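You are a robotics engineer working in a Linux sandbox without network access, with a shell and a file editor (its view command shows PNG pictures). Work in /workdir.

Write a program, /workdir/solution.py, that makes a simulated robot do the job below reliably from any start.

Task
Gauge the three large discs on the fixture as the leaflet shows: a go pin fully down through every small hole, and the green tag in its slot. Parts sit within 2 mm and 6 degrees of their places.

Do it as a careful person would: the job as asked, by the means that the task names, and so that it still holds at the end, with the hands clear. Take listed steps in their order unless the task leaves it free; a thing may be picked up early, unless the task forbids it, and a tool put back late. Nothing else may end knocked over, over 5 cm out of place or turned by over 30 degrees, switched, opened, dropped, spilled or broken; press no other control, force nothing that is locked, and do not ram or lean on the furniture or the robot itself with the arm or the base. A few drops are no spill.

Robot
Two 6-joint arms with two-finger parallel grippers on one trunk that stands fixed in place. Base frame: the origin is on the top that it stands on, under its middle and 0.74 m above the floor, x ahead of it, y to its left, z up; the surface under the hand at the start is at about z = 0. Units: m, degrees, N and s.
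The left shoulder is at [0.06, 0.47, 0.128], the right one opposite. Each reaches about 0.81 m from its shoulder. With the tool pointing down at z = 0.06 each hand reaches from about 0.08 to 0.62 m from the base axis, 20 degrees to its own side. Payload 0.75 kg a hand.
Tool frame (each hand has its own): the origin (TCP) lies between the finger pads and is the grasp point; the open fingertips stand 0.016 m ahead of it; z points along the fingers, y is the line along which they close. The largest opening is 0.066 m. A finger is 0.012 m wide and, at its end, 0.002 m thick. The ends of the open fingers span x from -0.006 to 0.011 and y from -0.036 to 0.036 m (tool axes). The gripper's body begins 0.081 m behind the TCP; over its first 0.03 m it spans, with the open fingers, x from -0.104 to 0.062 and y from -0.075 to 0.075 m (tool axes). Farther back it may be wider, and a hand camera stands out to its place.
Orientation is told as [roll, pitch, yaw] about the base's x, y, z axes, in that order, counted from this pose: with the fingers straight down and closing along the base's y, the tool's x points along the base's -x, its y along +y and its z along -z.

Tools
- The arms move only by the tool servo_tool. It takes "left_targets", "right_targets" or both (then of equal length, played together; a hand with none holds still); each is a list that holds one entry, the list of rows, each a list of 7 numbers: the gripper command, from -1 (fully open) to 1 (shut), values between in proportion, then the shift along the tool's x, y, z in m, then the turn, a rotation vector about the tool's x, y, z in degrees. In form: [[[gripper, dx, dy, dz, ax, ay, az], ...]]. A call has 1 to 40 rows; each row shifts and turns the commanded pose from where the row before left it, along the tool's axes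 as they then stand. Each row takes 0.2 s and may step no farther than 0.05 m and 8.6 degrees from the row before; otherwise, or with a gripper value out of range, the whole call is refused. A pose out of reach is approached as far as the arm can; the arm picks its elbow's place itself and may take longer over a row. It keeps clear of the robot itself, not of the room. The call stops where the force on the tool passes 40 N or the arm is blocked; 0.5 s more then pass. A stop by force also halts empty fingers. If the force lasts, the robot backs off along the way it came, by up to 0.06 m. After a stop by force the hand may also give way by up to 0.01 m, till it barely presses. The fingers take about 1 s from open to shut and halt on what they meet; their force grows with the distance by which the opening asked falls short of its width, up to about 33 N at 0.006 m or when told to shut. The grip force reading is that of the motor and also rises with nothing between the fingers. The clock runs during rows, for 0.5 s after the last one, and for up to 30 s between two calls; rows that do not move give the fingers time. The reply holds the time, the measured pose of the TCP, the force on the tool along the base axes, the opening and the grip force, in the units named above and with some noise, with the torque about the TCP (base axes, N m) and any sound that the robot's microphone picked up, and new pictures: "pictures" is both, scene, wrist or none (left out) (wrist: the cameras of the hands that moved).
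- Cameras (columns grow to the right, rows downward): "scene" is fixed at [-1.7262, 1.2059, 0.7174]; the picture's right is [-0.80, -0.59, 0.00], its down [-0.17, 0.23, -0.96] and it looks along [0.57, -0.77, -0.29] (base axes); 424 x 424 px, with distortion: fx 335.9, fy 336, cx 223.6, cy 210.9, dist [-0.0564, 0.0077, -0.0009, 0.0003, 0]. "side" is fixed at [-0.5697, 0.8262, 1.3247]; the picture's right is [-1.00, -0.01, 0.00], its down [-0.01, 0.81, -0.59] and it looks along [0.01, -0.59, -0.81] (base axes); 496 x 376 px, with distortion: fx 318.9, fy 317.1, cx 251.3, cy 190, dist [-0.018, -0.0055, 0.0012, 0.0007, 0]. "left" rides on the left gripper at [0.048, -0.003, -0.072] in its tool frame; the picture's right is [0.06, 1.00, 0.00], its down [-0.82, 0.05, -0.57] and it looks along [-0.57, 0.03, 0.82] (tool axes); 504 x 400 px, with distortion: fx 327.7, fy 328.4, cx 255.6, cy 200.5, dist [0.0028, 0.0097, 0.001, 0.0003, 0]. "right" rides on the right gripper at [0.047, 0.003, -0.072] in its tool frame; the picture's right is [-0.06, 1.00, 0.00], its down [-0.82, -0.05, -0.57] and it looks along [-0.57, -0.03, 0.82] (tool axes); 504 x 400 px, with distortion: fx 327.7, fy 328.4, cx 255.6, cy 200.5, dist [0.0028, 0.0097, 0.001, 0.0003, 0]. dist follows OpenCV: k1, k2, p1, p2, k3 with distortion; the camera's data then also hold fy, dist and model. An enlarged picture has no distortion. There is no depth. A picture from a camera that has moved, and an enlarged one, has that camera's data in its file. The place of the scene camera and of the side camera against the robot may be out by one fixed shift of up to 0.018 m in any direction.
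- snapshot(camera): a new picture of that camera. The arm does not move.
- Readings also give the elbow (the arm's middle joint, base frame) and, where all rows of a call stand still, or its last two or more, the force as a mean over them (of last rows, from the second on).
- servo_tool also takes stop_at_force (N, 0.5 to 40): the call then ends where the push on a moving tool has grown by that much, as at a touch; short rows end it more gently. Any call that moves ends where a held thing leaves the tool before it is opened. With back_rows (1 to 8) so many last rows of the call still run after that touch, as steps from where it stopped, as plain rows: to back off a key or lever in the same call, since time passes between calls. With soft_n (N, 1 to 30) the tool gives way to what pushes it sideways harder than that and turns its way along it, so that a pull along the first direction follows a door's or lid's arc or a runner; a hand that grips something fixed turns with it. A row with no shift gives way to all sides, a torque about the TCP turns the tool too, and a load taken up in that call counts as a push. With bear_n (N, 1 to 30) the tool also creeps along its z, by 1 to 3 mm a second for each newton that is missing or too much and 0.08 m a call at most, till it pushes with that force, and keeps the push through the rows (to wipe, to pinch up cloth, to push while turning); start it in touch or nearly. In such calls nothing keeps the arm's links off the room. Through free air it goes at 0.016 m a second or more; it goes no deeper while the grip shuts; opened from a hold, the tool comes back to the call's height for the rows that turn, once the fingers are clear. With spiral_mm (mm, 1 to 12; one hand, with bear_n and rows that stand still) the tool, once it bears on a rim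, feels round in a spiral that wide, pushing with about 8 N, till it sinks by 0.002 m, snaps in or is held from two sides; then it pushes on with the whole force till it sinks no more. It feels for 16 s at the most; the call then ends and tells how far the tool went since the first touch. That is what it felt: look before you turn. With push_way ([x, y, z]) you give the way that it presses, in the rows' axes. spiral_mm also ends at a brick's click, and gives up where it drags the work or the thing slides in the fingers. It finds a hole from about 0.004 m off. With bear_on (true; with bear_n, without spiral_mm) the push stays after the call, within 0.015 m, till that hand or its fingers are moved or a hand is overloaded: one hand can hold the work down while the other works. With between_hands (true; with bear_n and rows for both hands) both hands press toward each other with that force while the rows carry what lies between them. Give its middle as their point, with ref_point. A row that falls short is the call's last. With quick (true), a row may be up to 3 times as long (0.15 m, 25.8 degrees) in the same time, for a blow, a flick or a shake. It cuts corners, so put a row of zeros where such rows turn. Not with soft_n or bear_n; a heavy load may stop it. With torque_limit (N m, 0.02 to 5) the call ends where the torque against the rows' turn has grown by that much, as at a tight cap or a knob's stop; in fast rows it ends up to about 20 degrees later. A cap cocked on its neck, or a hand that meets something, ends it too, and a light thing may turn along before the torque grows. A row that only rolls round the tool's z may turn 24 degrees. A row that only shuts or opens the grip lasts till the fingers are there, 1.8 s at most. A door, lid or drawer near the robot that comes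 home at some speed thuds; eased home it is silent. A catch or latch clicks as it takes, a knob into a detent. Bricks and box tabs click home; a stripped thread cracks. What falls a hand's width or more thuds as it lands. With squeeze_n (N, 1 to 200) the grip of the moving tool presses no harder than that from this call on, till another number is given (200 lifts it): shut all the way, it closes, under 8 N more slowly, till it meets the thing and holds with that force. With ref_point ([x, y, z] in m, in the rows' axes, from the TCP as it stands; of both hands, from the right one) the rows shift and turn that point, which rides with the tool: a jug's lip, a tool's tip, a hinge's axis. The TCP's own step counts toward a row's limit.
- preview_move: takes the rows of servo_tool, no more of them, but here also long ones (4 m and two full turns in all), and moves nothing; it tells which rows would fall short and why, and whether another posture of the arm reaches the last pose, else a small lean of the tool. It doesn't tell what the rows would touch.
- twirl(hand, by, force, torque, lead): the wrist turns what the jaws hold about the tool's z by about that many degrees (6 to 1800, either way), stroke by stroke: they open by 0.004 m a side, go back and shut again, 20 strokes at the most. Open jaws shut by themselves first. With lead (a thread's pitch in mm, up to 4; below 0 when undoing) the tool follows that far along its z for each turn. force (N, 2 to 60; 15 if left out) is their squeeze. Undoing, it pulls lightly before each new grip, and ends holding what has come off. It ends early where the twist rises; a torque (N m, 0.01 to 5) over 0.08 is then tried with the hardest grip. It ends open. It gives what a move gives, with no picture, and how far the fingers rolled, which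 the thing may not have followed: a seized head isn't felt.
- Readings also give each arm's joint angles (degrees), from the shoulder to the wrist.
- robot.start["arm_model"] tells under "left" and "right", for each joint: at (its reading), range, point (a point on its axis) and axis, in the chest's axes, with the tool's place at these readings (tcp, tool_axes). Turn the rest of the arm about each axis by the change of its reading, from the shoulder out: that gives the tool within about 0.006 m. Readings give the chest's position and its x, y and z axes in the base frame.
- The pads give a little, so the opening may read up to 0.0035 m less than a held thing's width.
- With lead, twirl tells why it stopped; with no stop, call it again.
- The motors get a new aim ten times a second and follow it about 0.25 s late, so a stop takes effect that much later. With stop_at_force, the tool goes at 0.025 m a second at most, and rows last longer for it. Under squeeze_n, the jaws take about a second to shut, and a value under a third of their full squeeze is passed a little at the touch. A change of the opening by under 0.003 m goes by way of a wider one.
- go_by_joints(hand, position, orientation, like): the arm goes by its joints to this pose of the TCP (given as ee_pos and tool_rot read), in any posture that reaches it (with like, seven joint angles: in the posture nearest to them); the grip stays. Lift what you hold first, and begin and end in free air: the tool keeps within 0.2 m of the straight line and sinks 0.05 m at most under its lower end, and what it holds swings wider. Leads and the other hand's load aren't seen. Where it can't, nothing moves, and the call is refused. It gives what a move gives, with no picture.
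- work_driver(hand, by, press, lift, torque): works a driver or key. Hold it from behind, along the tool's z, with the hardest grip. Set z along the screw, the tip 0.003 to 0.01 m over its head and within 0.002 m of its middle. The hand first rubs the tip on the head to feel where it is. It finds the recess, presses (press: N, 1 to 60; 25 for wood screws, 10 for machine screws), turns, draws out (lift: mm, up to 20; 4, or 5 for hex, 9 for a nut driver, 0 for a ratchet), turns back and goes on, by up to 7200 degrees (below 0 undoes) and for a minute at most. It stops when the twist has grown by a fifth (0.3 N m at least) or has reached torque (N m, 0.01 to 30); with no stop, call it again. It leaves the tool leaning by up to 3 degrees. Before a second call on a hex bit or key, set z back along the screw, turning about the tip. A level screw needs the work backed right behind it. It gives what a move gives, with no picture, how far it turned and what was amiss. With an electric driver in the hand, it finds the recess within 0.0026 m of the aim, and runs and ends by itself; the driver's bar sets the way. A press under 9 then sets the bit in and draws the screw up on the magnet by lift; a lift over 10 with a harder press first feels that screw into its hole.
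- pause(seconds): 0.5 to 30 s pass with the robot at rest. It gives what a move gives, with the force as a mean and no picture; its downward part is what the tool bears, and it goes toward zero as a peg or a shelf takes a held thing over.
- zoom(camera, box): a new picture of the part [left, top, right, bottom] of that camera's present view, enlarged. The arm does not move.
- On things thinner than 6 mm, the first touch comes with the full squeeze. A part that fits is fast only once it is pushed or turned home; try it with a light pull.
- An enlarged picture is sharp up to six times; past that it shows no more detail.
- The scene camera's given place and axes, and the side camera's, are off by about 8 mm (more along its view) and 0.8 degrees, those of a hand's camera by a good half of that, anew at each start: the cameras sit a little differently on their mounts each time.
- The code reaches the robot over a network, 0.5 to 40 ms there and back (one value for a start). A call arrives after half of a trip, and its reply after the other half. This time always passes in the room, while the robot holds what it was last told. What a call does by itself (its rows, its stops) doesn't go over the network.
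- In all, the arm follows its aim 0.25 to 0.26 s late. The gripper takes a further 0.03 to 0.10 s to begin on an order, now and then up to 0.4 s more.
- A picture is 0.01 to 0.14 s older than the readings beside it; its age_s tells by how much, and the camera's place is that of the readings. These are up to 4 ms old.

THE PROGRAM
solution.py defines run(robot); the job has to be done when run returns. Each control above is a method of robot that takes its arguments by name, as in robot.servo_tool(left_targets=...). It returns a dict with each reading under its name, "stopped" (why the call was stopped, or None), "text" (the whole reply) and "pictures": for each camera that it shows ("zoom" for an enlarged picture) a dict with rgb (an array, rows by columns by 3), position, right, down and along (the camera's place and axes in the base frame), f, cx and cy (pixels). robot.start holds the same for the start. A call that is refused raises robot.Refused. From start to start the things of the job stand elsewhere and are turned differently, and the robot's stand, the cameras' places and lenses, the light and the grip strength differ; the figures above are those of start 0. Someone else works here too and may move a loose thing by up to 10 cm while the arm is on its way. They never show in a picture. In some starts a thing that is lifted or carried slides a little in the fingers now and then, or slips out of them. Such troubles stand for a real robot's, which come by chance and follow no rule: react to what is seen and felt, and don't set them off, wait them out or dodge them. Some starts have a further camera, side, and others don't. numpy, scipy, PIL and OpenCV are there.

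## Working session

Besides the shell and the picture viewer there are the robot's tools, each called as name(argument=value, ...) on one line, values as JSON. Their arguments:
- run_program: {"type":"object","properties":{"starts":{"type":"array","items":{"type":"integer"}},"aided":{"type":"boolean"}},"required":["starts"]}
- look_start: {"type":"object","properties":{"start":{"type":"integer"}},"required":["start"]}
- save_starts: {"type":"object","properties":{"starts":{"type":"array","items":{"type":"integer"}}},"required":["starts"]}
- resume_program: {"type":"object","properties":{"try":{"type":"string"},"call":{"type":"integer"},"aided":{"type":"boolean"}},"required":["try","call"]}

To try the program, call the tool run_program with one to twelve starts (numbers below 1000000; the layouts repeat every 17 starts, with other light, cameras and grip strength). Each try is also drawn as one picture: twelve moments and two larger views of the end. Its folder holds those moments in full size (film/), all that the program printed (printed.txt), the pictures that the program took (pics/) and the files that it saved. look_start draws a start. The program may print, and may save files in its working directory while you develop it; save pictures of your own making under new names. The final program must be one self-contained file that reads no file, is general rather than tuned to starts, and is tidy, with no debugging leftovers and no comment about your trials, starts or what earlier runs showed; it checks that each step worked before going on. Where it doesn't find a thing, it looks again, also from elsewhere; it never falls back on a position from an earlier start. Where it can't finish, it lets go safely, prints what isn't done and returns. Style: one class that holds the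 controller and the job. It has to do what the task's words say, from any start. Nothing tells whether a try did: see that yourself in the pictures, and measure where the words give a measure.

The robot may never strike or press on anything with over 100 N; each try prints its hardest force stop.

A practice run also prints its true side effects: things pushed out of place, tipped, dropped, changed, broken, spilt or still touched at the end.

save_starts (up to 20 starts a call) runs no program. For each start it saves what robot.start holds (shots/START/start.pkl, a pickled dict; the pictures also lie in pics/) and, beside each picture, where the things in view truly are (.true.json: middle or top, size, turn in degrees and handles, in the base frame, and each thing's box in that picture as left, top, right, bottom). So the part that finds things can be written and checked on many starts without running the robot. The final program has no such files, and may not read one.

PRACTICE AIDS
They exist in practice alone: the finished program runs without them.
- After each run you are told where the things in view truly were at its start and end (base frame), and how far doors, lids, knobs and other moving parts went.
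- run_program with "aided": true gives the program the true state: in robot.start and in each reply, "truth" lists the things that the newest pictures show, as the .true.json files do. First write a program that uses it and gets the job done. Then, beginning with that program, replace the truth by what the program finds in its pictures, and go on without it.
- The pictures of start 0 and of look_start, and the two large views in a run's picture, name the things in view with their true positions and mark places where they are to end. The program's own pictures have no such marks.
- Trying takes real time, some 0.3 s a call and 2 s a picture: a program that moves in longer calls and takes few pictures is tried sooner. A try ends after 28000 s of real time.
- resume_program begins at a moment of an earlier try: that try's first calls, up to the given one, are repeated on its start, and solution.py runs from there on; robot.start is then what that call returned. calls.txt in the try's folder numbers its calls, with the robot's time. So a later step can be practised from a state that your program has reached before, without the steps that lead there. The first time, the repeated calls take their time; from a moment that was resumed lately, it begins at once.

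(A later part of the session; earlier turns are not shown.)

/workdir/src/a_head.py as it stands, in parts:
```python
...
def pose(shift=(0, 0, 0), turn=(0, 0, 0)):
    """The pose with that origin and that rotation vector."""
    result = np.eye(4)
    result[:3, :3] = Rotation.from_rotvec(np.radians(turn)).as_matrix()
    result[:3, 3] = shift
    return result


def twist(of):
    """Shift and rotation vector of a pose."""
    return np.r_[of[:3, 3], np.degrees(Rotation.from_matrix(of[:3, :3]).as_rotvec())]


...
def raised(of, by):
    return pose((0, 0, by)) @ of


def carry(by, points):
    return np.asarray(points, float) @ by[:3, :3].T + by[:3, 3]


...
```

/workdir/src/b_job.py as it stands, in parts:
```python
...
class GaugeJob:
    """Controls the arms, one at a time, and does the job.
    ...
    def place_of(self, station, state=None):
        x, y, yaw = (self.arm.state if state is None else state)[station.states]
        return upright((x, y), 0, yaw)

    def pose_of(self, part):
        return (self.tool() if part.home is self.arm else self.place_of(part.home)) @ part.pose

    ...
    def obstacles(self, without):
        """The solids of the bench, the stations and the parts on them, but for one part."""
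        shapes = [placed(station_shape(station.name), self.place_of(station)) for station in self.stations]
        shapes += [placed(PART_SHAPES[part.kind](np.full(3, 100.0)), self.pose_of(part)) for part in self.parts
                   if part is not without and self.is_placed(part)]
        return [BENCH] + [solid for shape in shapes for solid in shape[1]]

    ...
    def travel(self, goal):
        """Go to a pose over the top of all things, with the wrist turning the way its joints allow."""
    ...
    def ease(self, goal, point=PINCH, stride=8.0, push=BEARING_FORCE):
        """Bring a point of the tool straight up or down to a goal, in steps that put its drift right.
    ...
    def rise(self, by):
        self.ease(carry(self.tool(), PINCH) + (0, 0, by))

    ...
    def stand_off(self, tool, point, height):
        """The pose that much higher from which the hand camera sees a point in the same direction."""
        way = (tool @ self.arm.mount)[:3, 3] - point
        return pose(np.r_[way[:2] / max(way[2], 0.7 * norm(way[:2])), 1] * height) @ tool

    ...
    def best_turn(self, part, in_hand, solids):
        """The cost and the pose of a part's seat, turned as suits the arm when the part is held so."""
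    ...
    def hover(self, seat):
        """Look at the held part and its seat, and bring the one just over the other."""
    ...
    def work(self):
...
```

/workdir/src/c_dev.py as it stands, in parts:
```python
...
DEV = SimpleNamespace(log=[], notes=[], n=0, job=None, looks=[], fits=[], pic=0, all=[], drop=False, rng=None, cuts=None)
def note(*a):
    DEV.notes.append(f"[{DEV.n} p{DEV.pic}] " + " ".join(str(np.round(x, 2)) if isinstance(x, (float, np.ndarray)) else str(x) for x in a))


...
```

View /workdir/my/a.png

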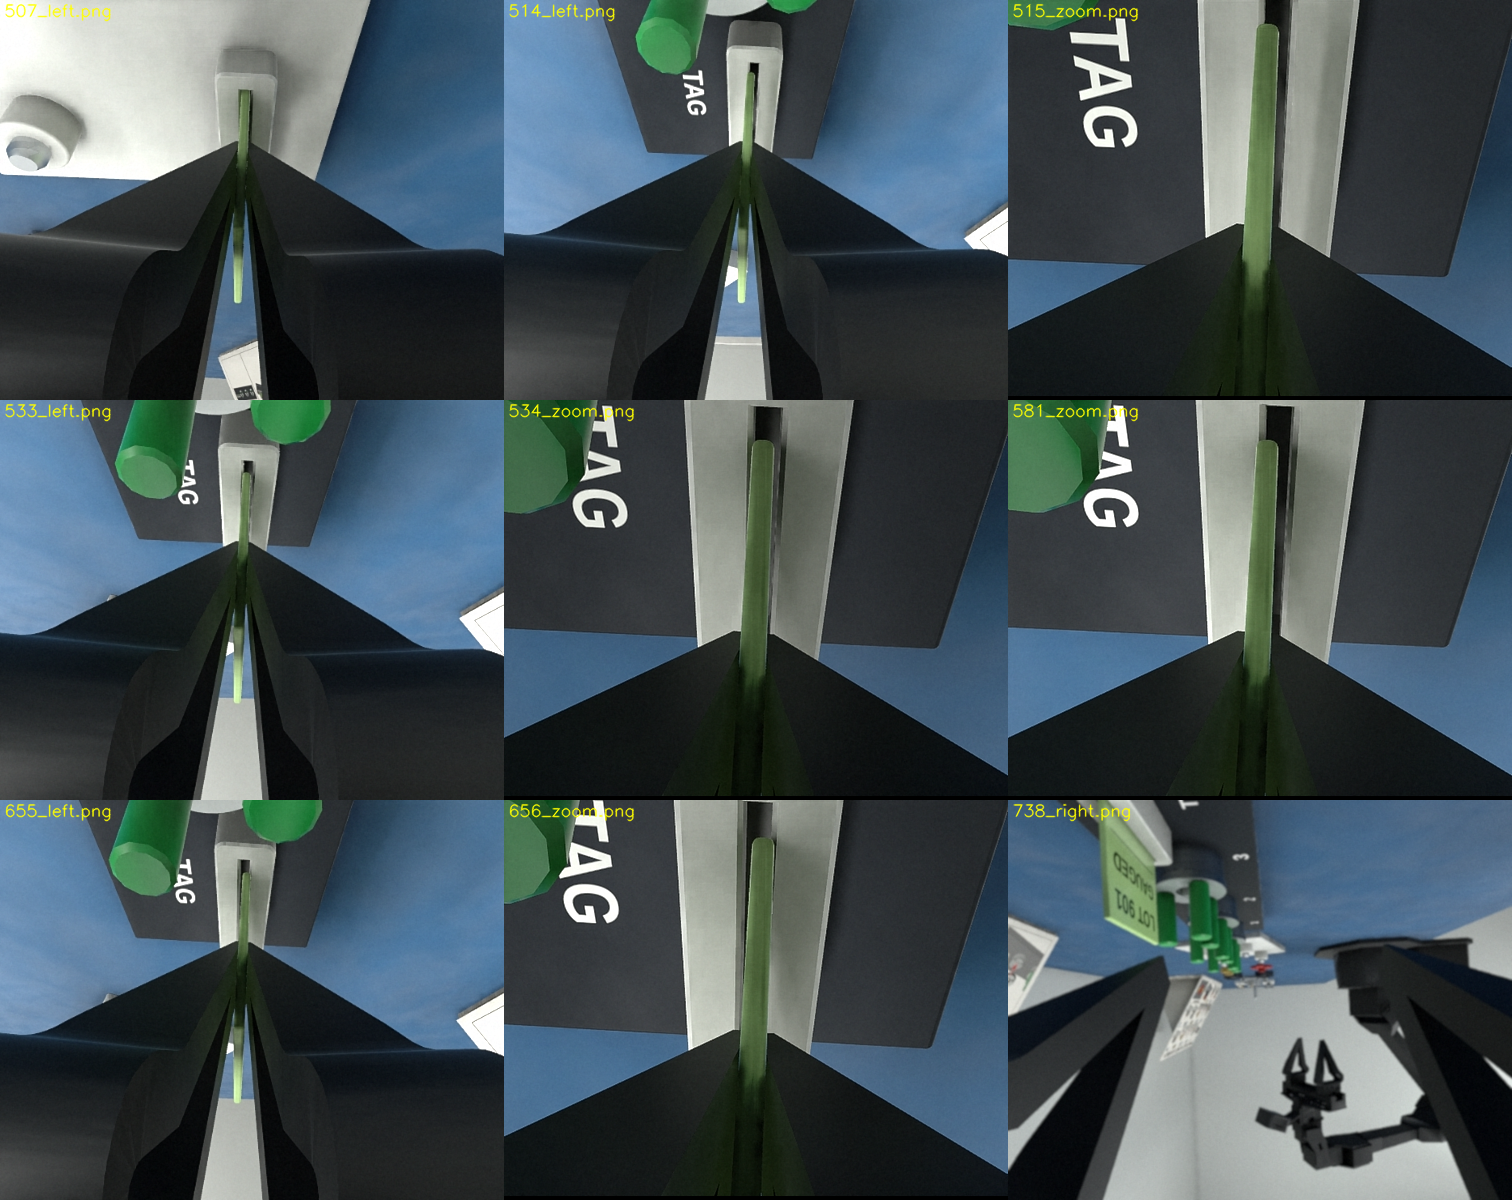

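View /workdir/my/b.png

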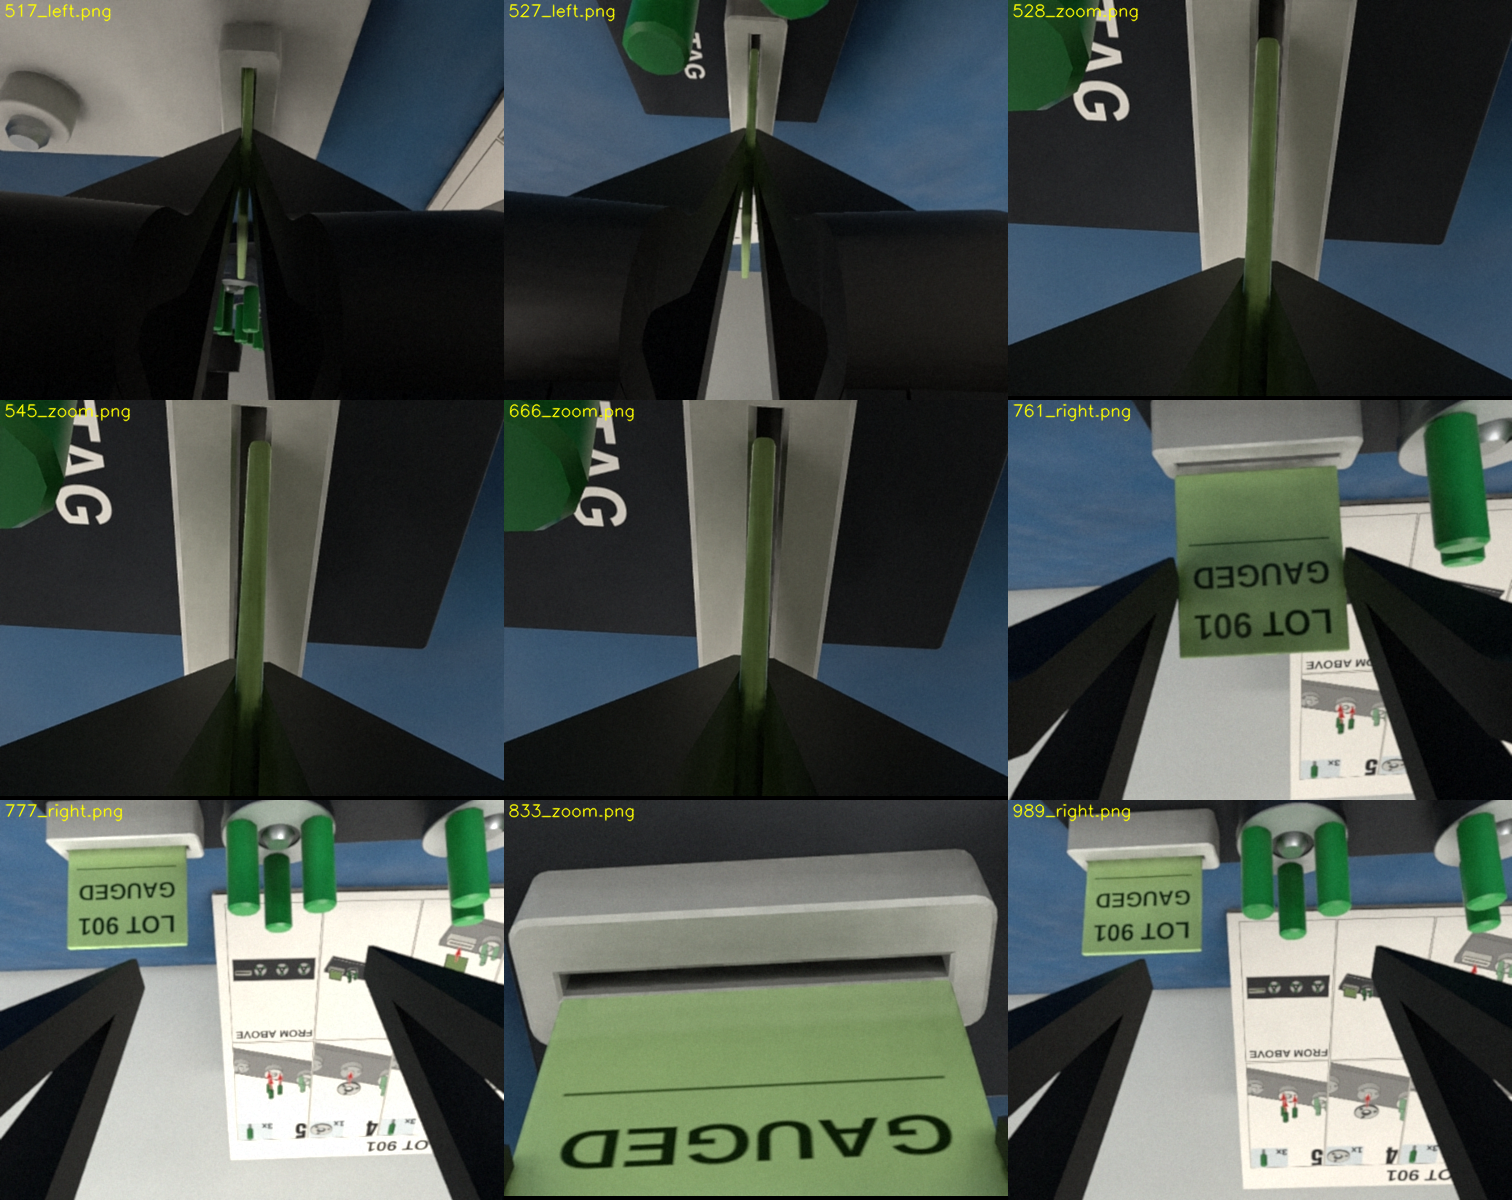

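```bash
cd /workdir && cat src/c_dev.py; cat mk.sh; ls src; cat src/e0.py; cat src/e8.py; cat nt.sh; cat ed.py
```

```text
# ======== development wrapper (not part of the final program)
import copy, os, pickle, sys, traceback
np.set_printoptions(suppress=True, linewidth=220, precision=2)
DEV = SimpleNamespace(log=[], notes=[], n=0, job=None, looks=[], fits=[], pic=0, all=[], drop=False, rng=None, cuts=None)


def note(*a):
    DEV.notes.append(f"[{DEV.n} p{DEV.pic}] " + " ".join(str(np.round(x, 2)) if isinstance(x, (float, np.ndarray)) else str(x) for x in a))


class Recorder:
    def __init__(s, robot):
        s.robot, s.start, s.Refused = robot, robot.start, robot.Refused
        DEV.log.append({k: v for k, v in robot.start.items() if k != "pictures"})

    def let_slip(s, k):
        DEV.drop = False; arm = DEV.job.arm; key = arm.name + "_targets"; rows = [list(r) for r in k[key][0]]
        DEV.rng = DEV.rng or np.random.default_rng(int(s.start["pictures"]["left"]["rgb"].sum()))
        cut = int(DEV.rng.integers(1, len(rows) - 1)) if DEV.rng.random() < 0.6 else int(DEV.rng.integers(1, 4))
        if DEV.cuts: cut = min(int(DEV.rng.integers(*DEV.cuts)), len(rows) - 2)
        rows = rows[:cut + 4]; aim = DEV.log[-1]["aims"][arm.name]
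        for i, row in enumerate(rows):
            aim = aim @ pose(1000 * np.array(row[1:4]), row[4:])
            if i >= cut: row[0] = 1 - 2 * (arm.held.style.width + 8) / OPEN
        r = s.robot.servo_tool(**{key: [rows]}); step = twist(inv(aim) @ read_pose(r, arm.name))
        s.robot.servo_tool(**{key: [[[1.0, *(step[:3] / 4000).tolist(), *(step[3:] / 4).tolist()]] * 4]})
        DEV.n += 1; DEV.log.append(dict(DEV.log[-1], pictures={}))
        return dict(r, **{"stopped": f"DEV SLIP in row {cut}", arm.name + "_gripper_width": 0.0})

    def __getattr__(s, name):
        def call(**k):
            if name == "servo_tool" and DEV.drop and DEV.job.arm.held and len(list(k.values())[0][0]) > 7:
                r = s.let_slip(k)
            else:
                r = getattr(s.robot, name)(**k)
            DEV.n += 1
            d = dict(r); d["call"] = (name, k); d["pictures"] = {}
            for c, p in (r.get("pictures") or {}).items():
                DEV.pic += 1
                p["id"] = DEV.pic
                d["pictures"][c] = {a: b for a, b in p.items() if a != "rgb"}
            f = sys._getframe(1); st = []
            while f and f.f_code.co_name != "run":
                st.append(f.f_code.co_name); f = f.f_back
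            d["stack"] = st[::-1]
            if DEV.job: d["aims"] = {a.name: a.aim for a in DEV.job.arms}
            DEV.log.append(d)
            if r.get("stopped"): note("STOPPED", st[::-1], r["stopped"])
            for line in r.get("text", "").splitlines():
                if "sound" in line or "heard" in line or "out of reach" in line: note("TEXT", st[::-1][1:], line[:250])
            return r
        return call


_make_view, _fit_shape = make_view, fit_shape


def make_view(p, *a):
    v = _make_view(p, *a); v.id = p.get("id"); return v


def fit_shape(views, shape, *a, **k):
    r = _fit_shape(views, shape, *a, **k); r.views, r.shape = views, shape; DEV.last = r; DEV.all.append(r); del DEV.all[:-400]; return r


def keep(tag, fit):
    e = np.vstack(fit.shape[0]); e = e[unhidden(e[:, :3], inv(fit.pose)[:3, 3], fit.shape[1])]
    for v in fit.views:
        DEV.fits.append((v.id, tag, visible_edges(v, e, fit.pose)[1].astype(np.float32)))


def spy(name):
    def deco(after):
        old = getattr(GaugeJob, name, None)
        if old:
            def spied(self, *a, **k):
                return after(self, lambda: old(self, *a, **k), *a, **k)
            setattr(GaugeJob, name, spied)
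    return deco


@spy("views")
def _(self, go, *a, **k):
    v = go()
    DEV.looks.append(dict(ids=[x.id for x in v], arm=self.arm.name, call=DEV.n, free=[cv2.imencode(".png", x.free)[1] for x in v],
                          job=copy.deepcopy({k: x for k, x in self.__dict__.items() if k not in ("robot", "reading")}),
                          reading={k: x for k, x in self.reading.items() if k != "pictures"}))
    return v


@spy("learn")
def _(self, go, station, fit, pivot):
    a = twist(inv(fit.pose @ pivot) @ inv(self.camera()) @ self.place_of(station) @ pivot)
    r = go(); keep(station.name, fit)
    note("  see", self.arm.name, station.name, fit.count, float(fit.share), "innov", a.round(1), "at", self.arm.state[station.states].round(1))
    return r


@spy("track")
def _(self, go, station, *a, **k):
    r = go()
    if not r and sys._getframe(2).f_code.co_name != "blank_others": note("  TRACK FAILED", station.name, DEV.last.count, float(DEV.last.share)); keep("failed", DEV.last)
    return r


@spy("fit_held")
def _(self, go, *a, **k):
    arm = self.arm; part = arm.held; a = arm.gripped; DEV.all = []; r = go(); slid = arm.gripped is not a; P = pose(PINCH)
    f = next((f for f in DEV.all if np.allclose(arm.mount @ f.pose, part.pose)), DEV.all[1]); keep("held", f)
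    note("  held", part.kind, "SLID" if slid else "", "" if r else "FAILED", len(DEV.all) // 2, "null", DEV.all[1].count, DEV.all[1].misses, float(DEV.all[1].surprise), "best", f.count, f.misses, float(f.surprise),
         "moved", twist(inv(P) @ part.pose @ inv(a) @ P).round(1), "foot", part.pose[:3, 3].round(1), "w", self.width())
    return r


@spy("measure")
def _(self, go, part, *a, **k):
    DEV.all = []; r = go(); f = max(DEV.all, key=lambda f: f.share); keep("part", f)
    note("  measure", part.name, r, f.count, np.array([x.share for x in DEV.all][:4]), float(f.share), twist(inv(part.seat) @ part.pose if part.home is self.fixture else part.pose).round(1)); return r


@spy("ease")
def _(self, go, goal, point=PINCH, *a, **k):
    n = len(DEV.log); first = self.reading; r = go(); keep_ = self.reading; out = []; key = self.arm.name + "_force"
    for d in [first] + DEV.log[n:]:
        if key in d:
            self.reading = d; out.append("(%.1f %.1f %.1f F%.0f)" % (*(carry(self.tool(), point) - goal), d[key][2]))
    self.reading = keep_; note("  ease", " ".join(out)); return r


@spy("advance")
def _(self, go, part, *a, **k):
    note("=====", part.name, "from", part.home and part.home.name, "t", self.reading["time"]); return go()


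@spy("fit_mount")
def _(self, go):
    DEV.all = []; r = go(); f = max(DEV.all, key=lambda f: f.share); keep("held", f); note("MOUNT", self.arm.name, r, float(f.share)); return r


@spy("find")
def _(self, go, station, *a, **k):
    note("FIND", station.name); return go()


@spy("settle")
def _(self, go, goal, within, point=PINCH, *a, **k):
    n = DEV.n; e0 = carry(self.tool(), point) - carry(goal, point); r = go(); t = self.tool()
    note("  settle", r, DEV.n - n, "from", e0.round(1), "to", (carry(t, point) - carry(goal, point)).round(1), twist(t @ inv(goal))[3:].round(1), "trim", self.arm.trim)
    return r


@spy("set_fingers")
def _(self, go, opening, *a, **k):
    r = go(); note("  fingers", opening, self.width(), self.reading[self.arm.name + "_gripper_force"]); return r


@spy("plan_grip")
def _(self, go, part, *a, **k):
    c, g = r = go()
    if g is not None:
        t = self.pose_of(part) @ g
        note("PLAN", self.arm.name, part.kind, "cost", float(c), "lean", float(np.degrees(np.arctan2(-g[2, 0], -g[2, 2]))), "heading", float(bearing(t[:, 1]) - 90), "q", inverse(self.arm, t).round(), "strain", float(self.strain(t)),
             "gap", float(gaps(carry(t, hand_points(part.style.opening)), self.obstacles(part)).min()))
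    return r


@spy("fit_stray")
def _(self, go, part, views, guesses, *a, **k):
    score, at = r = go()
    if at is None: note("  stray none"); return r
    seen = inv(self.camera()) @ at; keep("part", SimpleNamespace(shape=PART_SHAPES[part.kind](inv(seen)[:3, 3]), pose=seen, views=views))
    M = MIDDLES[part.kind]
    note("  stray", len(guesses), float(score), (at @ M)[:3, 3].round(1), "tilt", round(tilt(at)), "way", round(bearing(at[:, 2])), *(["moved", twist(inv(guesses[0] @ M) @ at @ M).round(1)] if len(guesses) == 1 else []))
    return r


@spy("search")
def _(self, go, part, *a, **k):
    note("SEARCH", part.name); return go()


@spy("lay_down")
def _(self, go, part, *a, **k):
    note("LAY", part.name, "lean", float(bearing(-part.pose[[2, 0], 2]))); r = go(); note("LAY done", part.home is None, part.pose[:3, 3].round(), "tilt", round(tilt(part.pose)), "way", round(bearing(part.pose[:, 2]))); return r


def run(robot):
    DEV.job = job = GaugeJob(Recorder(robot))
    try:
        experiment(job)
    except Exception:
        note(traceback.format_exc()); print(traceback.format_exc()[-600:])
    finally:
        open("notes.txt", "w").write("\n".join(DEV.notes) + "\n")
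        pickle.dump(dict(log=DEV.log, looks=DEV.looks, fits=DEV.fits), open("log.pkl", "wb"))
        print("calls", DEV.n, "pictures", DEV.pic, "time", job.reading["time"])
#!/bin/sh
cat src/a_head.py src/b_job.py src/c_dev.py src/$1.py > solution.py && python3 -m py_compile solution.py
a_head.py
a_head_v2.py
a_head_v3.py
a_head_v4.py
a_head_v5.py
a_head_v6.py
a_head_v7.py
b_job.py
b_job_v1.py
b_job_v2.py
b_job_v3.py
b_job_v4.py
b_job_v5.py
b_job_v6.py
b_job_v7.py
c_dev.py
e0.py
e1.py
e10.py
e2.py
e3.py
e4.py
e5.py
e6.py
e7.py
e8.py
e9.py


def experiment(self):
    self.work()
    print("tries", [p.tries for p in self.parts])


def experiment(self):
    DEV.cuts = (3, 7); dropped = set(); put = self.put
    GaugeJob.unseated = lambda self: [p for p in self.every("disc") if not self.is_seated(p)]
    old = GaugeJob.put
    def put(self, part):
        if part.name not in dropped:
            dropped.add(part.name); DEV.drop = True
        return old(self, part)
    GaugeJob.put = put
    self.work()
    print("tries", [p.tries for p in self.every("disc")])
#!/bin/sh
# nt.sh RUN from to [grep -v pattern]
awk -v a=$2 -v b=$3 '{n=substr($1,2)+0; if (n>=a && n<=b) print}' runs/$1/notes.txt | sed -E "s/ +/ /g; s/\[ /[/g; s/ trim .*//; s/ sd \[[^]]*\]//; s/'(experiment|spied|_|<lambda>|advance|glide|drive)',? ?//g" | grep -vE "${4:-zzzz}" | cut -c1-${W:-200}
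class Ed:
    def __init__(s,f): s.f='/workdir/'+f; s.s=open(s.f).read()
    def rep(s,a,b,n=1):
        assert s.s.count(a)>=1,a
        s.s=s.s.replace(a,b,n); return s
    def between(s,a,b,new):
        i=s.s.index(a); j=s.s.index(b,i) if b else len(s.s)
        s.s=s.s[:i]+new+s.s[j:]; return s
    def save(s): open(s.f,'w').write(s.s)
```

```bash
cd /workdir && ls shots | head -50 | tr '\n' ' '; python - <<'E'
import json,glob
f=sorted(glob.glob('shots/0/pics/*.true.json'))
print(f)
for x in f:
    d=json.load(open(x))
    t=d if isinstance(d,list) else d.get('things',d)
    for k in t:
        if 'tag' in str(k)[:60]: print(x,k)
E
grep -h "tag" runs/031_start309/notes.txt | head -30
```

```text
0 1 10 11 12 13 14 15 16 2 3 4 5 6 7 8 9 ['shots/0/pics/000_left.true.json', 'shots/0/pics/000_right.true.json', 'shots/0/pics/000_scene.true.json', 'shots/0/pics/000_side.true.json']
shots/0/pics/000_left.true.json {'name': 'gauged tag', 'centre': [0.199, 0.208, 0.041], 'size': [0.05, 0.002, 0.056], 'yaw': -102.0, 'tilt': 0, 'foot_top_z': [0.013, 0.069]}
shots/0/pics/000_right.true.json {'name': 'gauged tag', 'centre': [0.199, 0.208, 0.041], 'size': [0.05, 0.002, 0.056], 'yaw': -102.0, 'tilt': 0, 'foot_top_z': [0.013, 0.069]}
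shots/0/pics/000_scene.true.json {'name': 'gauged tag', 'centre': [0.199, 0.208, 0.041], 'size': [0.05, 0.002, 0.056], 'yaw': -102.0, 'tilt': 0, 'foot_top_z': [0.013, 0.069], 'box': [65, 213, 75, 222]}
shots/0/pics/000_side.true.json {'name': 'gauged tag', 'centre': [0.199, 0.208, 0.041], 'size': [0.05, 0.002, 0.056], 'yaw': -102.0, 'tilt': 0, 'foot_top_z': [0.013, 0.069], 'box': [75, 235, 86, 250]}
[461 p109] ===== tag 1 from stand t 561.4
[462 p109] PLAN left tag cost 0.34 lean 25.0 heading -84.44 q [ 34. -11. 142.  32.  37. -74.] strain 0.03 gap 17.21
[476 p112] ===== tag 1 from left t 580.4
[479 p114]   held tag   55 null 58 9 0.37 best 58 9 0.37 moved [ 0.1  0.   0.3  0.  -0.1  0. ] foot [ 1.5 -0.  45.3] w 1.3
[482 p116]   held tag   55 null 58 8 0.39 best 58 8 0.39 moved [ 0.1  0.   0.3 -0.  -0.1  0. ] foot [ 1.5  0.  45.3] w 1.3
[500 p117]   measure tag 1 True 33 [1.   0.58 0.49 0.52] 1.0 [-0.   0.  -0.2  0.1 -0.2 -0.2]
```

```bash
cd /workdir && cat > t36.py <<'E'
import sys,glob,re,numpy as np
for pat in sys.argv[1:]:
  for d in sorted(glob.glob(f'runs/{pat}*')):
    try: L=open(d+'/notes.txt').read().split('\n')
    except: continue
    on=False; out=[]; last=''; held=''
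    for l in L:
        if '=====' in l: on='tag 1 from left' in l or 'tag 1 from right' in l
        if not on: continue
        if 'settle' in l: last=re.sub(' +',' ',l.split(' to ')[1].split('trim')[0])
        if 'held' in l: held=re.sub(' +',' ',l.split('moved')[1].split(' w ')[0])
        if ' ease ' in l:
            st=[tuple(map(float,m)) for m in re.findall(r'\((\S+) (\S+) (\S+) F(\S+)\)',l)]
            if st[0][2]>12:
                a=np.array(st); ok=a[-1,2]<2.5
                i=np.argmin(abs(a[:,2]-14.5))
                out.append(f"   {'ok ' if ok else 'STALL'} at({a[i,0]:.1f},{a[i,1]:.1f}) end z {a[-1,2]:.1f} F{a[-1,3]:.0f} settle {last} held {held}")
    if len(out)>1: print(d); print('\n'.join(out))
E
python t36.py 029 030 031
```

```text
runs/029_start212
   STALL at(-1.9,0.3) end z 14.2 F9 settle [-1. -0.1 1.1] [0. 0.2 0.3]  held  [-0.1 0. 0.2 -0. -0.1 0. ] foot [-1.6 0. 46.6]
   ok  at(-0.3,0.2) end z 0.4 F5 settle [0.5 0.3 0.9] [-0. -0.1 0.2]  held  [-0.1 0. 0.1 -0. -0.1 0. ] foot [-1.7 0. 46.6]
runs/029_start216
   STALL at(-1.1,-2.1) end z 14.1 F11 settle [-0.8 0.6 -0.6] [ 0.1 0.1 -0.4]  held  [ 0.8 0. 0.6 -0. 0.6 0. ] foot [ 7.9 0. 46.1]
   STALL at(0.3,-0.1) end z 14.2 F13 settle [ 0.5 0.4 -1. ] [-0. -0.1 0.2]  held  [ 0.3 0. 0.9 -0. 0.9 0. ] foot [ 7.6 0. 46.4]
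   ok  at(-0.4,-0.1) end z 0.5 F4 settle [-0.1 0.4 0.5] [-0.3 -0.1 -0.6]  held  [ 0.3 0. 1. -0. 0.9 0. ] foot [ 7.5 0. 46.5]
runs/029_start221
   STALL at(0.7,-0.2) end z 14.1 F14 settle [0.1 0.7 1.7] [-0.1 0.1 0.3]  held  [ 0.1 -0. 0.2 -0. -0.3 0. ] foot [ 6.6 0. 44.9]
   STALL at(-1.1,-0.0) end z 13.9 F10 settle [ 0.1 0.8 -0.8] [-0.1 0.2 -0. ]  held  [-0.3 0. 0.5 -0. -0.6 0. ] foot [ 6.1 0. 45.2]
   ok  at(-0.4,1.2) end z 0.3 F7 settle [-0.1 0.2 0.3] [ 0. -0. -0.]  held  [-0.3 0. 0.5 -0. -0.6 0. ] foot [ 6. 0. 45.2]
runs/029_start222
   STALL at(0.6,0.3) end z 13.8 F10 settle [ 0.5 -0.3 0.7] [-0.1 -0.1 -0. ]  held  [-0.4 0. 0.5 -0. -0.2 0. ] foot [ 1.2 0. 45.5]
   ok  at(-0.1,1.1) end z -0.1 F4 settle [-0.2 0.2 1. ] [-0.2 -0. -0.4]  held  [-0.3 0. 0.4 -0. -0.1 0. ] foot [ 1.3 0. 45.4]
runs/030_start206
   STALL at(1.5,-1.0) end z 14.4 F10 settle [ 0.3 0.3 -0. ] [0.2 0.2 0.3]  held  [-0.1 0. 0.4 -0. 0. 0. ] foot [ 4.8 0. 45.5]
   ok  at(-0.3,-0.1) end z 0.2 F5 settle [ 0.5 0.9 -0.7] [0.1 0.2 0. ]  held  [-0.1 0. 0.5 -0. -0.1 0. ] foot [ 4.7 0. 45.6]
runs/030_start212
   STALL at(1.2,-1.6) end z 13.5 F10 settle [-0.3 0.6 1.6] [-0.1 -0.1 -0.1]  held  [ 0.3 0. 1.5 -0. 2.6 -0. ] foot [ 1. 0. 48.]
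   ok  at(-0.4,0.2) end z 0.5 F5 settle [-0.6 0.5 -1.7] [0.2 0.2 0.1]  held  [-0.2 0. -0.5 -0. 0.3 0. ] foot [ 0.9 0. 47.5]
runs/030_start237
   STALL at(0.0,0.9) end z 14.2 F13 settle [ 0.4 -0.1 1.3] [-0.1 -0.1 -0.1]  held  [-0.3 -0. 0.2 -0. -0.1 0. ] foot [-5. 0. 45.9]
   ok  at(0.1,1.8) end z 0.5 F8 settle [-0.2 0.7 -0.7] [ 0.2 -0. -0. ]  held  [-0.3 0. 0.2 -0. -0.1 0. ] foot [-5. 0. 45.9]
runs/031_start303
   STALL at(0.2,-0.1) end z 13.8 F11 settle [ 0.7 0. -0.7] [ 0.2 -0. 0.1]  held  [ 0. 0. 0.2 -0. 0.2 0. ] foot [-2.1 0. 45.6]
   ok  at(0.5,0.7) end z 0.3 F6 settle [ 0.4 0.2 -1.4] [0.1 0.1 0.2]  held  [ 0. 0. 0.2 -0. 0.2 0. ] foot [-2.1 0. 45.6]
```

```bash
cd /workdir && cp src/a_head.py src/a_head_v8.py && cp src/b_job.py src/b_job_v8.py && cat > src/e11.py <<'E'


def experiment(self):
    old = GaugeJob.put
    done = []
    def put(self, part):
        if part.kind == "tag" and not done:
            done.append(1)
            style, (cost, seat) = part.style, self.best_turn(part, part.pose, self.obstacles(part))
            for dx, dy in [(0, 0), (0, 1), (0, -1), (0, 2), (0, 0.5), (0.6, 0.7), (-0.6, 0.7), (0, -0.5), (0, 1.5), (0, 0)]:
                aside = pose((dx, dy, 0)) @ seat
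                mouth = raised(self.place_of(self.fixture) @ seat, style.depth)
                if (self.travel(self.stand_off(mouth @ inv(part.pose), mouth[:3, 3], 42)) and self.hover(aside) and self.hover(aside)):
                    goal = carry(self.place_of(self.fixture), aside[:3, 3])
                    n = len(DEV.log); first = self.reading
                    self.ease(goal + (0, 0, 8), part.pose[:3, 3], 3.0, style.push)
                    last = self.reading; tr = []
                    for d in [first] + DEV.log[n:]:
                        self.reading = d; tr.append(twist(inv(mouth) @ self.pose_of(part)))
                    self.reading = last
                    pre = ([t for t in tr if t[2] > 0.2] or tr)[-1]
                    views = self.views(self.pose_of(part)[:3, 3])
                    note("PROBE", dx, dy, "IN" if tr[-1][2] < -3 else "STALL", "pre", pre.round(1), "end", tr[-1].round(1), self.reading["left_force"])
                    self.rise(max(-tr[-1][2], 0) + 6)
        return old(self, part)
    GaugeJob.put = put
    self.work()
    print("tries", [p.tries for p in self.parts])
E
./mk.sh e11
```

```text
(no output)
```

run_program(starts=[314,315,303,237], aided=true)

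```text
start 314: the program ran to its end; ended at 1056 s after 885 calls; force stops 0; side effects: none; picture: runs/033_start314/film.png
truly, at the start (base frame, m): gauged tag middle [0.37, 0.332, 0.041], turned -73.0 degrees; large flange disc middle [0.276, 0.386, 0.027], turned -21.0 degrees; large flange disc middle [0.299, 0.309, 0.027], turned 42.0 degrees; go pin middle [0.289, -0.262, 0.03], turned -119.0 degrees; go pin middle [0.272, -0.294, 0.03], turned -119.0 degrees; gauge fixture middle [0.308, 0.04, 0.02], turned -90.0 degrees; pin rack middle [0.24, -0.276, 0.009], turned -119.0 degrees; disc stand middle [0.321, 0.357, 0.016], turned -73.0 degrees; leaflet middle [0.607, -0.007, 0.133], turned -97.0 degrees
truly, at the end (base frame, m): gauged tag middle [0.318, -0.072, 0.048], turned 90.0 degrees; large flange disc middle [0.308, 0.07, 0.035], turned -120.0 degrees; go pin middle [0.3, 0.004, 0.044], turned -50.0 degrees; large flange disc middle [0.308, -0.01, 0.035], turned 0.0 degrees; go pin middle [0.324, -0.01, 0.044], turned -30.0 degrees; go pin middle [0.3, -0.024, 0.044], turned -70.0 degrees; go pin middle [0.3, 0.056, 0.044], turned -121.0 degrees; pin rack middle [0.241, -0.276, 0.009], turned -119.0 degrees; disc stand middle [0.321, 0.357, 0.016], turned -73.0 degrees; gearbox cover middle [0.283, 0.685, 0.008], turned -86.0 degrees; gauge fixture middle [0.308, 0.04, 0.02], turned -90.0 degrees
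Done: three discs, nine pins and the tag are seated.
tries [3, 2, 2, 2, 3, 2, 2, 2, 3, 2, 2, 2, 17]
calls 885 pictures 236 time 1056.3

start 315: the program ran to its end; ended at 783 s after 669 calls; force stops 0; side effects: none; picture: runs/033_start315/film.png
truly, at the start (base frame, m): gauged tag middle [0.307, 0.261, 0.041], turned -104.0 degrees; large flange disc middle [0.252, 0.355, 0.027], turned -52.0 degrees; large flange disc middle [0.233, 0.277, 0.027], turned 11.0 degrees; go pin middle [0.243, -0.323, 0.03], turned -68.0 degrees; go pin middle [0.256, -0.357, 0.03], turned -68.0 degrees; large flange disc middle [0.325, 0.337, 0.027], turned -96.0 degrees; go pin middle [0.262, -0.276, 0.03], turned -68.0 degrees; go pin middle [0.276, -0.31, 0.03], turned -68.0 degrees; go pin middle [0.29, -0.343, 0.03], turned -68.0 degrees; leaflet middle [0.489, 0.099, 0.133], turned -93.0 degrees; gauge fixture middle [0.258, -0.01, 0.02], turned -90.0 degrees; pin rack middle [0.243, -0.323, 0.009], turned -68.0 degrees; disc stand middle [0.277, 0.308, 0.016], turned -104.0 degrees
truly, at the end (base frame, m): gauged tag middle [0.268, -0.123, 0.048], turned -90.0 degrees; large flange disc middle [0.258, 0.02, 0.035], turned -120.0 degrees; go pin middle [0.274, 0.1, 0.044], turned -79.0 degrees; go pin middle [0.25, 0.114, 0.044], turned -78.0 degrees; large flange disc middle [0.258, -0.06, 0.035], turned 0.0 degrees; go pin middle [0.274, 0.02, 0.044], turned -21.0 degrees; go pin middle [0.25, 0.034, 0.044], turned -50.0 degrees; large flange disc middle [0.258, 0.1, 0.035], turned -120.0 degrees; go pin middle [0.25, -0.074, 0.044], turned -70.0 degrees; go pin middle [0.274, -0.06, 0.044], turned -30.0 degrees; go pin middle [0.25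, -0.046, 0.044], turned -50.0 degrees; pin rack middle [0.244, -0.323, 0.009], turned -68.0 degrees; disc stand middle [0.277, 0.307, 0.016], turned -104.0 degrees; thumb nut middle [0.328, 0.605, 0.008], turned -90.0 degrees; gearbox cover middle [0.233, 0.635, 0.008], turned -86.0 degrees; thumb nut middle [0.328, 0.67, 0.008], turned -90.0 degrees
Done: three discs, nine pins and the tag are seated.
tries [3, 2, 2, 2, 3, 2, 2, 2, 3, 2, 2, 2, 2]
calls 669 pictures 179 time 783.3

start 303: the program ran to its end; ended at 846 s after 708 calls; force stops 0; side effects: none; picture: runs/033_start303/film.png
truly, at the start (base frame, m): gauged tag middle [0.256, 0.317, 0.041], turned -99.0 degrees; large flange disc middle [0.193, 0.405, 0.027], turned -47.0 degrees; go pin middle [0.228, -0.212, 0.03], turned -95.0 degrees; large flange disc middle [0.181, 0.326, 0.027], turned 16.0 degrees; go pin middle [0.264, -0.215, 0.03], turned -95.0 degrees; large flange disc middle [0.267, 0.394, 0.027], turned -91.0 degrees; go pin middle [0.3, -0.219, 0.03], turned -95.0 degrees; go pin middle [0.297, -0.254, 0.03], turned -95.0 degrees; leaflet middle [0.437, 0.062, 0.133], turned -88.0 degrees; pin rack middle [0.261, -0.251, 0.009], turned -95.0 degrees; gauge fixture middle [0.158, 0.04, 0.02], turned -90.0 degrees; disc stand middle [0.222, 0.36, 0.016], turned -99.0 degrees
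truly, at the end (base frame, m): gauged tag middle [0.168, -0.073, 0.048], turned -90.0 degrees; large flange disc middle [0.158, 0.07, 0.035], turned -120.0 degrees; go pin middle [0.15, 0.057, 0.044], turned -49.0 degrees; large flange disc middle [0.158, -0.01, 0.035], turned 0.0 degrees; go pin middle [0.174, -0.01, 0.044], turned -10.0 degrees; large flange disc middle [0.158, 0.15, 0.035], turned -120.0 degrees; go pin middle [0.15, -0.023, 0.044], turned -99.0 degrees; disc stand middle [0.222, 0.36, 0.016], turned -99.0 degrees; pin rack middle [0.261, -0.251, 0.009], turned -95.0 degrees; thumb nut middle [0.228, 0.655, 0.008], turned -90.0 degrees; gearbox cover middle [0.133, 0.685, 0.008], turned -86.0 degrees; gauge fixture middle [0.158, 0.04, 0.02], turned -90.0 degrees; leaflet middle [0.437, 0.062, 0.133], turned -88.0 degrees
Done: three discs, nine pins and the tag are seated.
tries [4, 2, 2, 2, 3, 2, 2, 2, 3, 2, 2, 2, 2]
calls 708 pictures 183 time 846.1

start 237: the program ran to its end; ended at 1046 s after 874 calls; force stops 0; side effects: none; picture: runs/033_start237/film.png
truly, at the start (base frame, m): gauged tag middle [0.111, 0.266, 0.041], turned -67.0 degrees; large flange disc middle [0.012, 0.309, 0.027], turned -15.0 degrees; large flange disc middle [0.043, 0.235, 0.027], turned 48.0 degrees; large flange disc middle [0.081, 0.338, 0.027], turned -59.0 degrees; pin rack middle [0.089, -0.273, 0.009], turned -116.0 degrees; leaflet middle [0.396, -0.018, 0.133], turned -99.0 degrees; gearbox cover middle [0.083, 0.635, 0.008], turned -86.0 degrees; ring gear middle [0.178, 0.78, 0.009], turned -98.0 degrees; disc stand middle [0.059, 0.285, 0.016], turned -67.0 degrees
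truly, at the end (base frame, m): gauged tag middle [0.118, -0.123, 0.048], turned -90.0 degrees; large flange disc middle [0.108, 0.02, 0.035], turned -1.0 degrees; go pin middle [0.1, -0.074, 0.044], turned -88.0 degrees; large flange disc middle [0.108, -0.06, 0.035], turned 120.0 degrees; go pin middle [0.124, -0.06, 0.044], turned -109.0 degrees; large flange disc middle [0.108, 0.1, 0.035], turned 0.0 degrees; pin rack middle [0.091, -0.269, 0.009], turned -114.0 degrees; disc stand middle [0.06, 0.286, 0.016], turned -67.0 degrees; gearbox cover middle [0.083, 0.635, 0.008], turned -86.0 degrees; ring gear middle [0.178, 0.78, 0.009], turned -98.0 degrees; leaflet middle [0.396, -0.018, 0.133], turned -99.0 degrees; ring gear middle [0.078, 0.78, 0.009], turned -84.0 degrees
Done: three discs, nine pins and the tag are seated.
tries [8, 4, 2, 2, 4, 2, 2, 3, 3, 2, 2, 2, 2]
calls 874 pictures 214 time 1046.3
```

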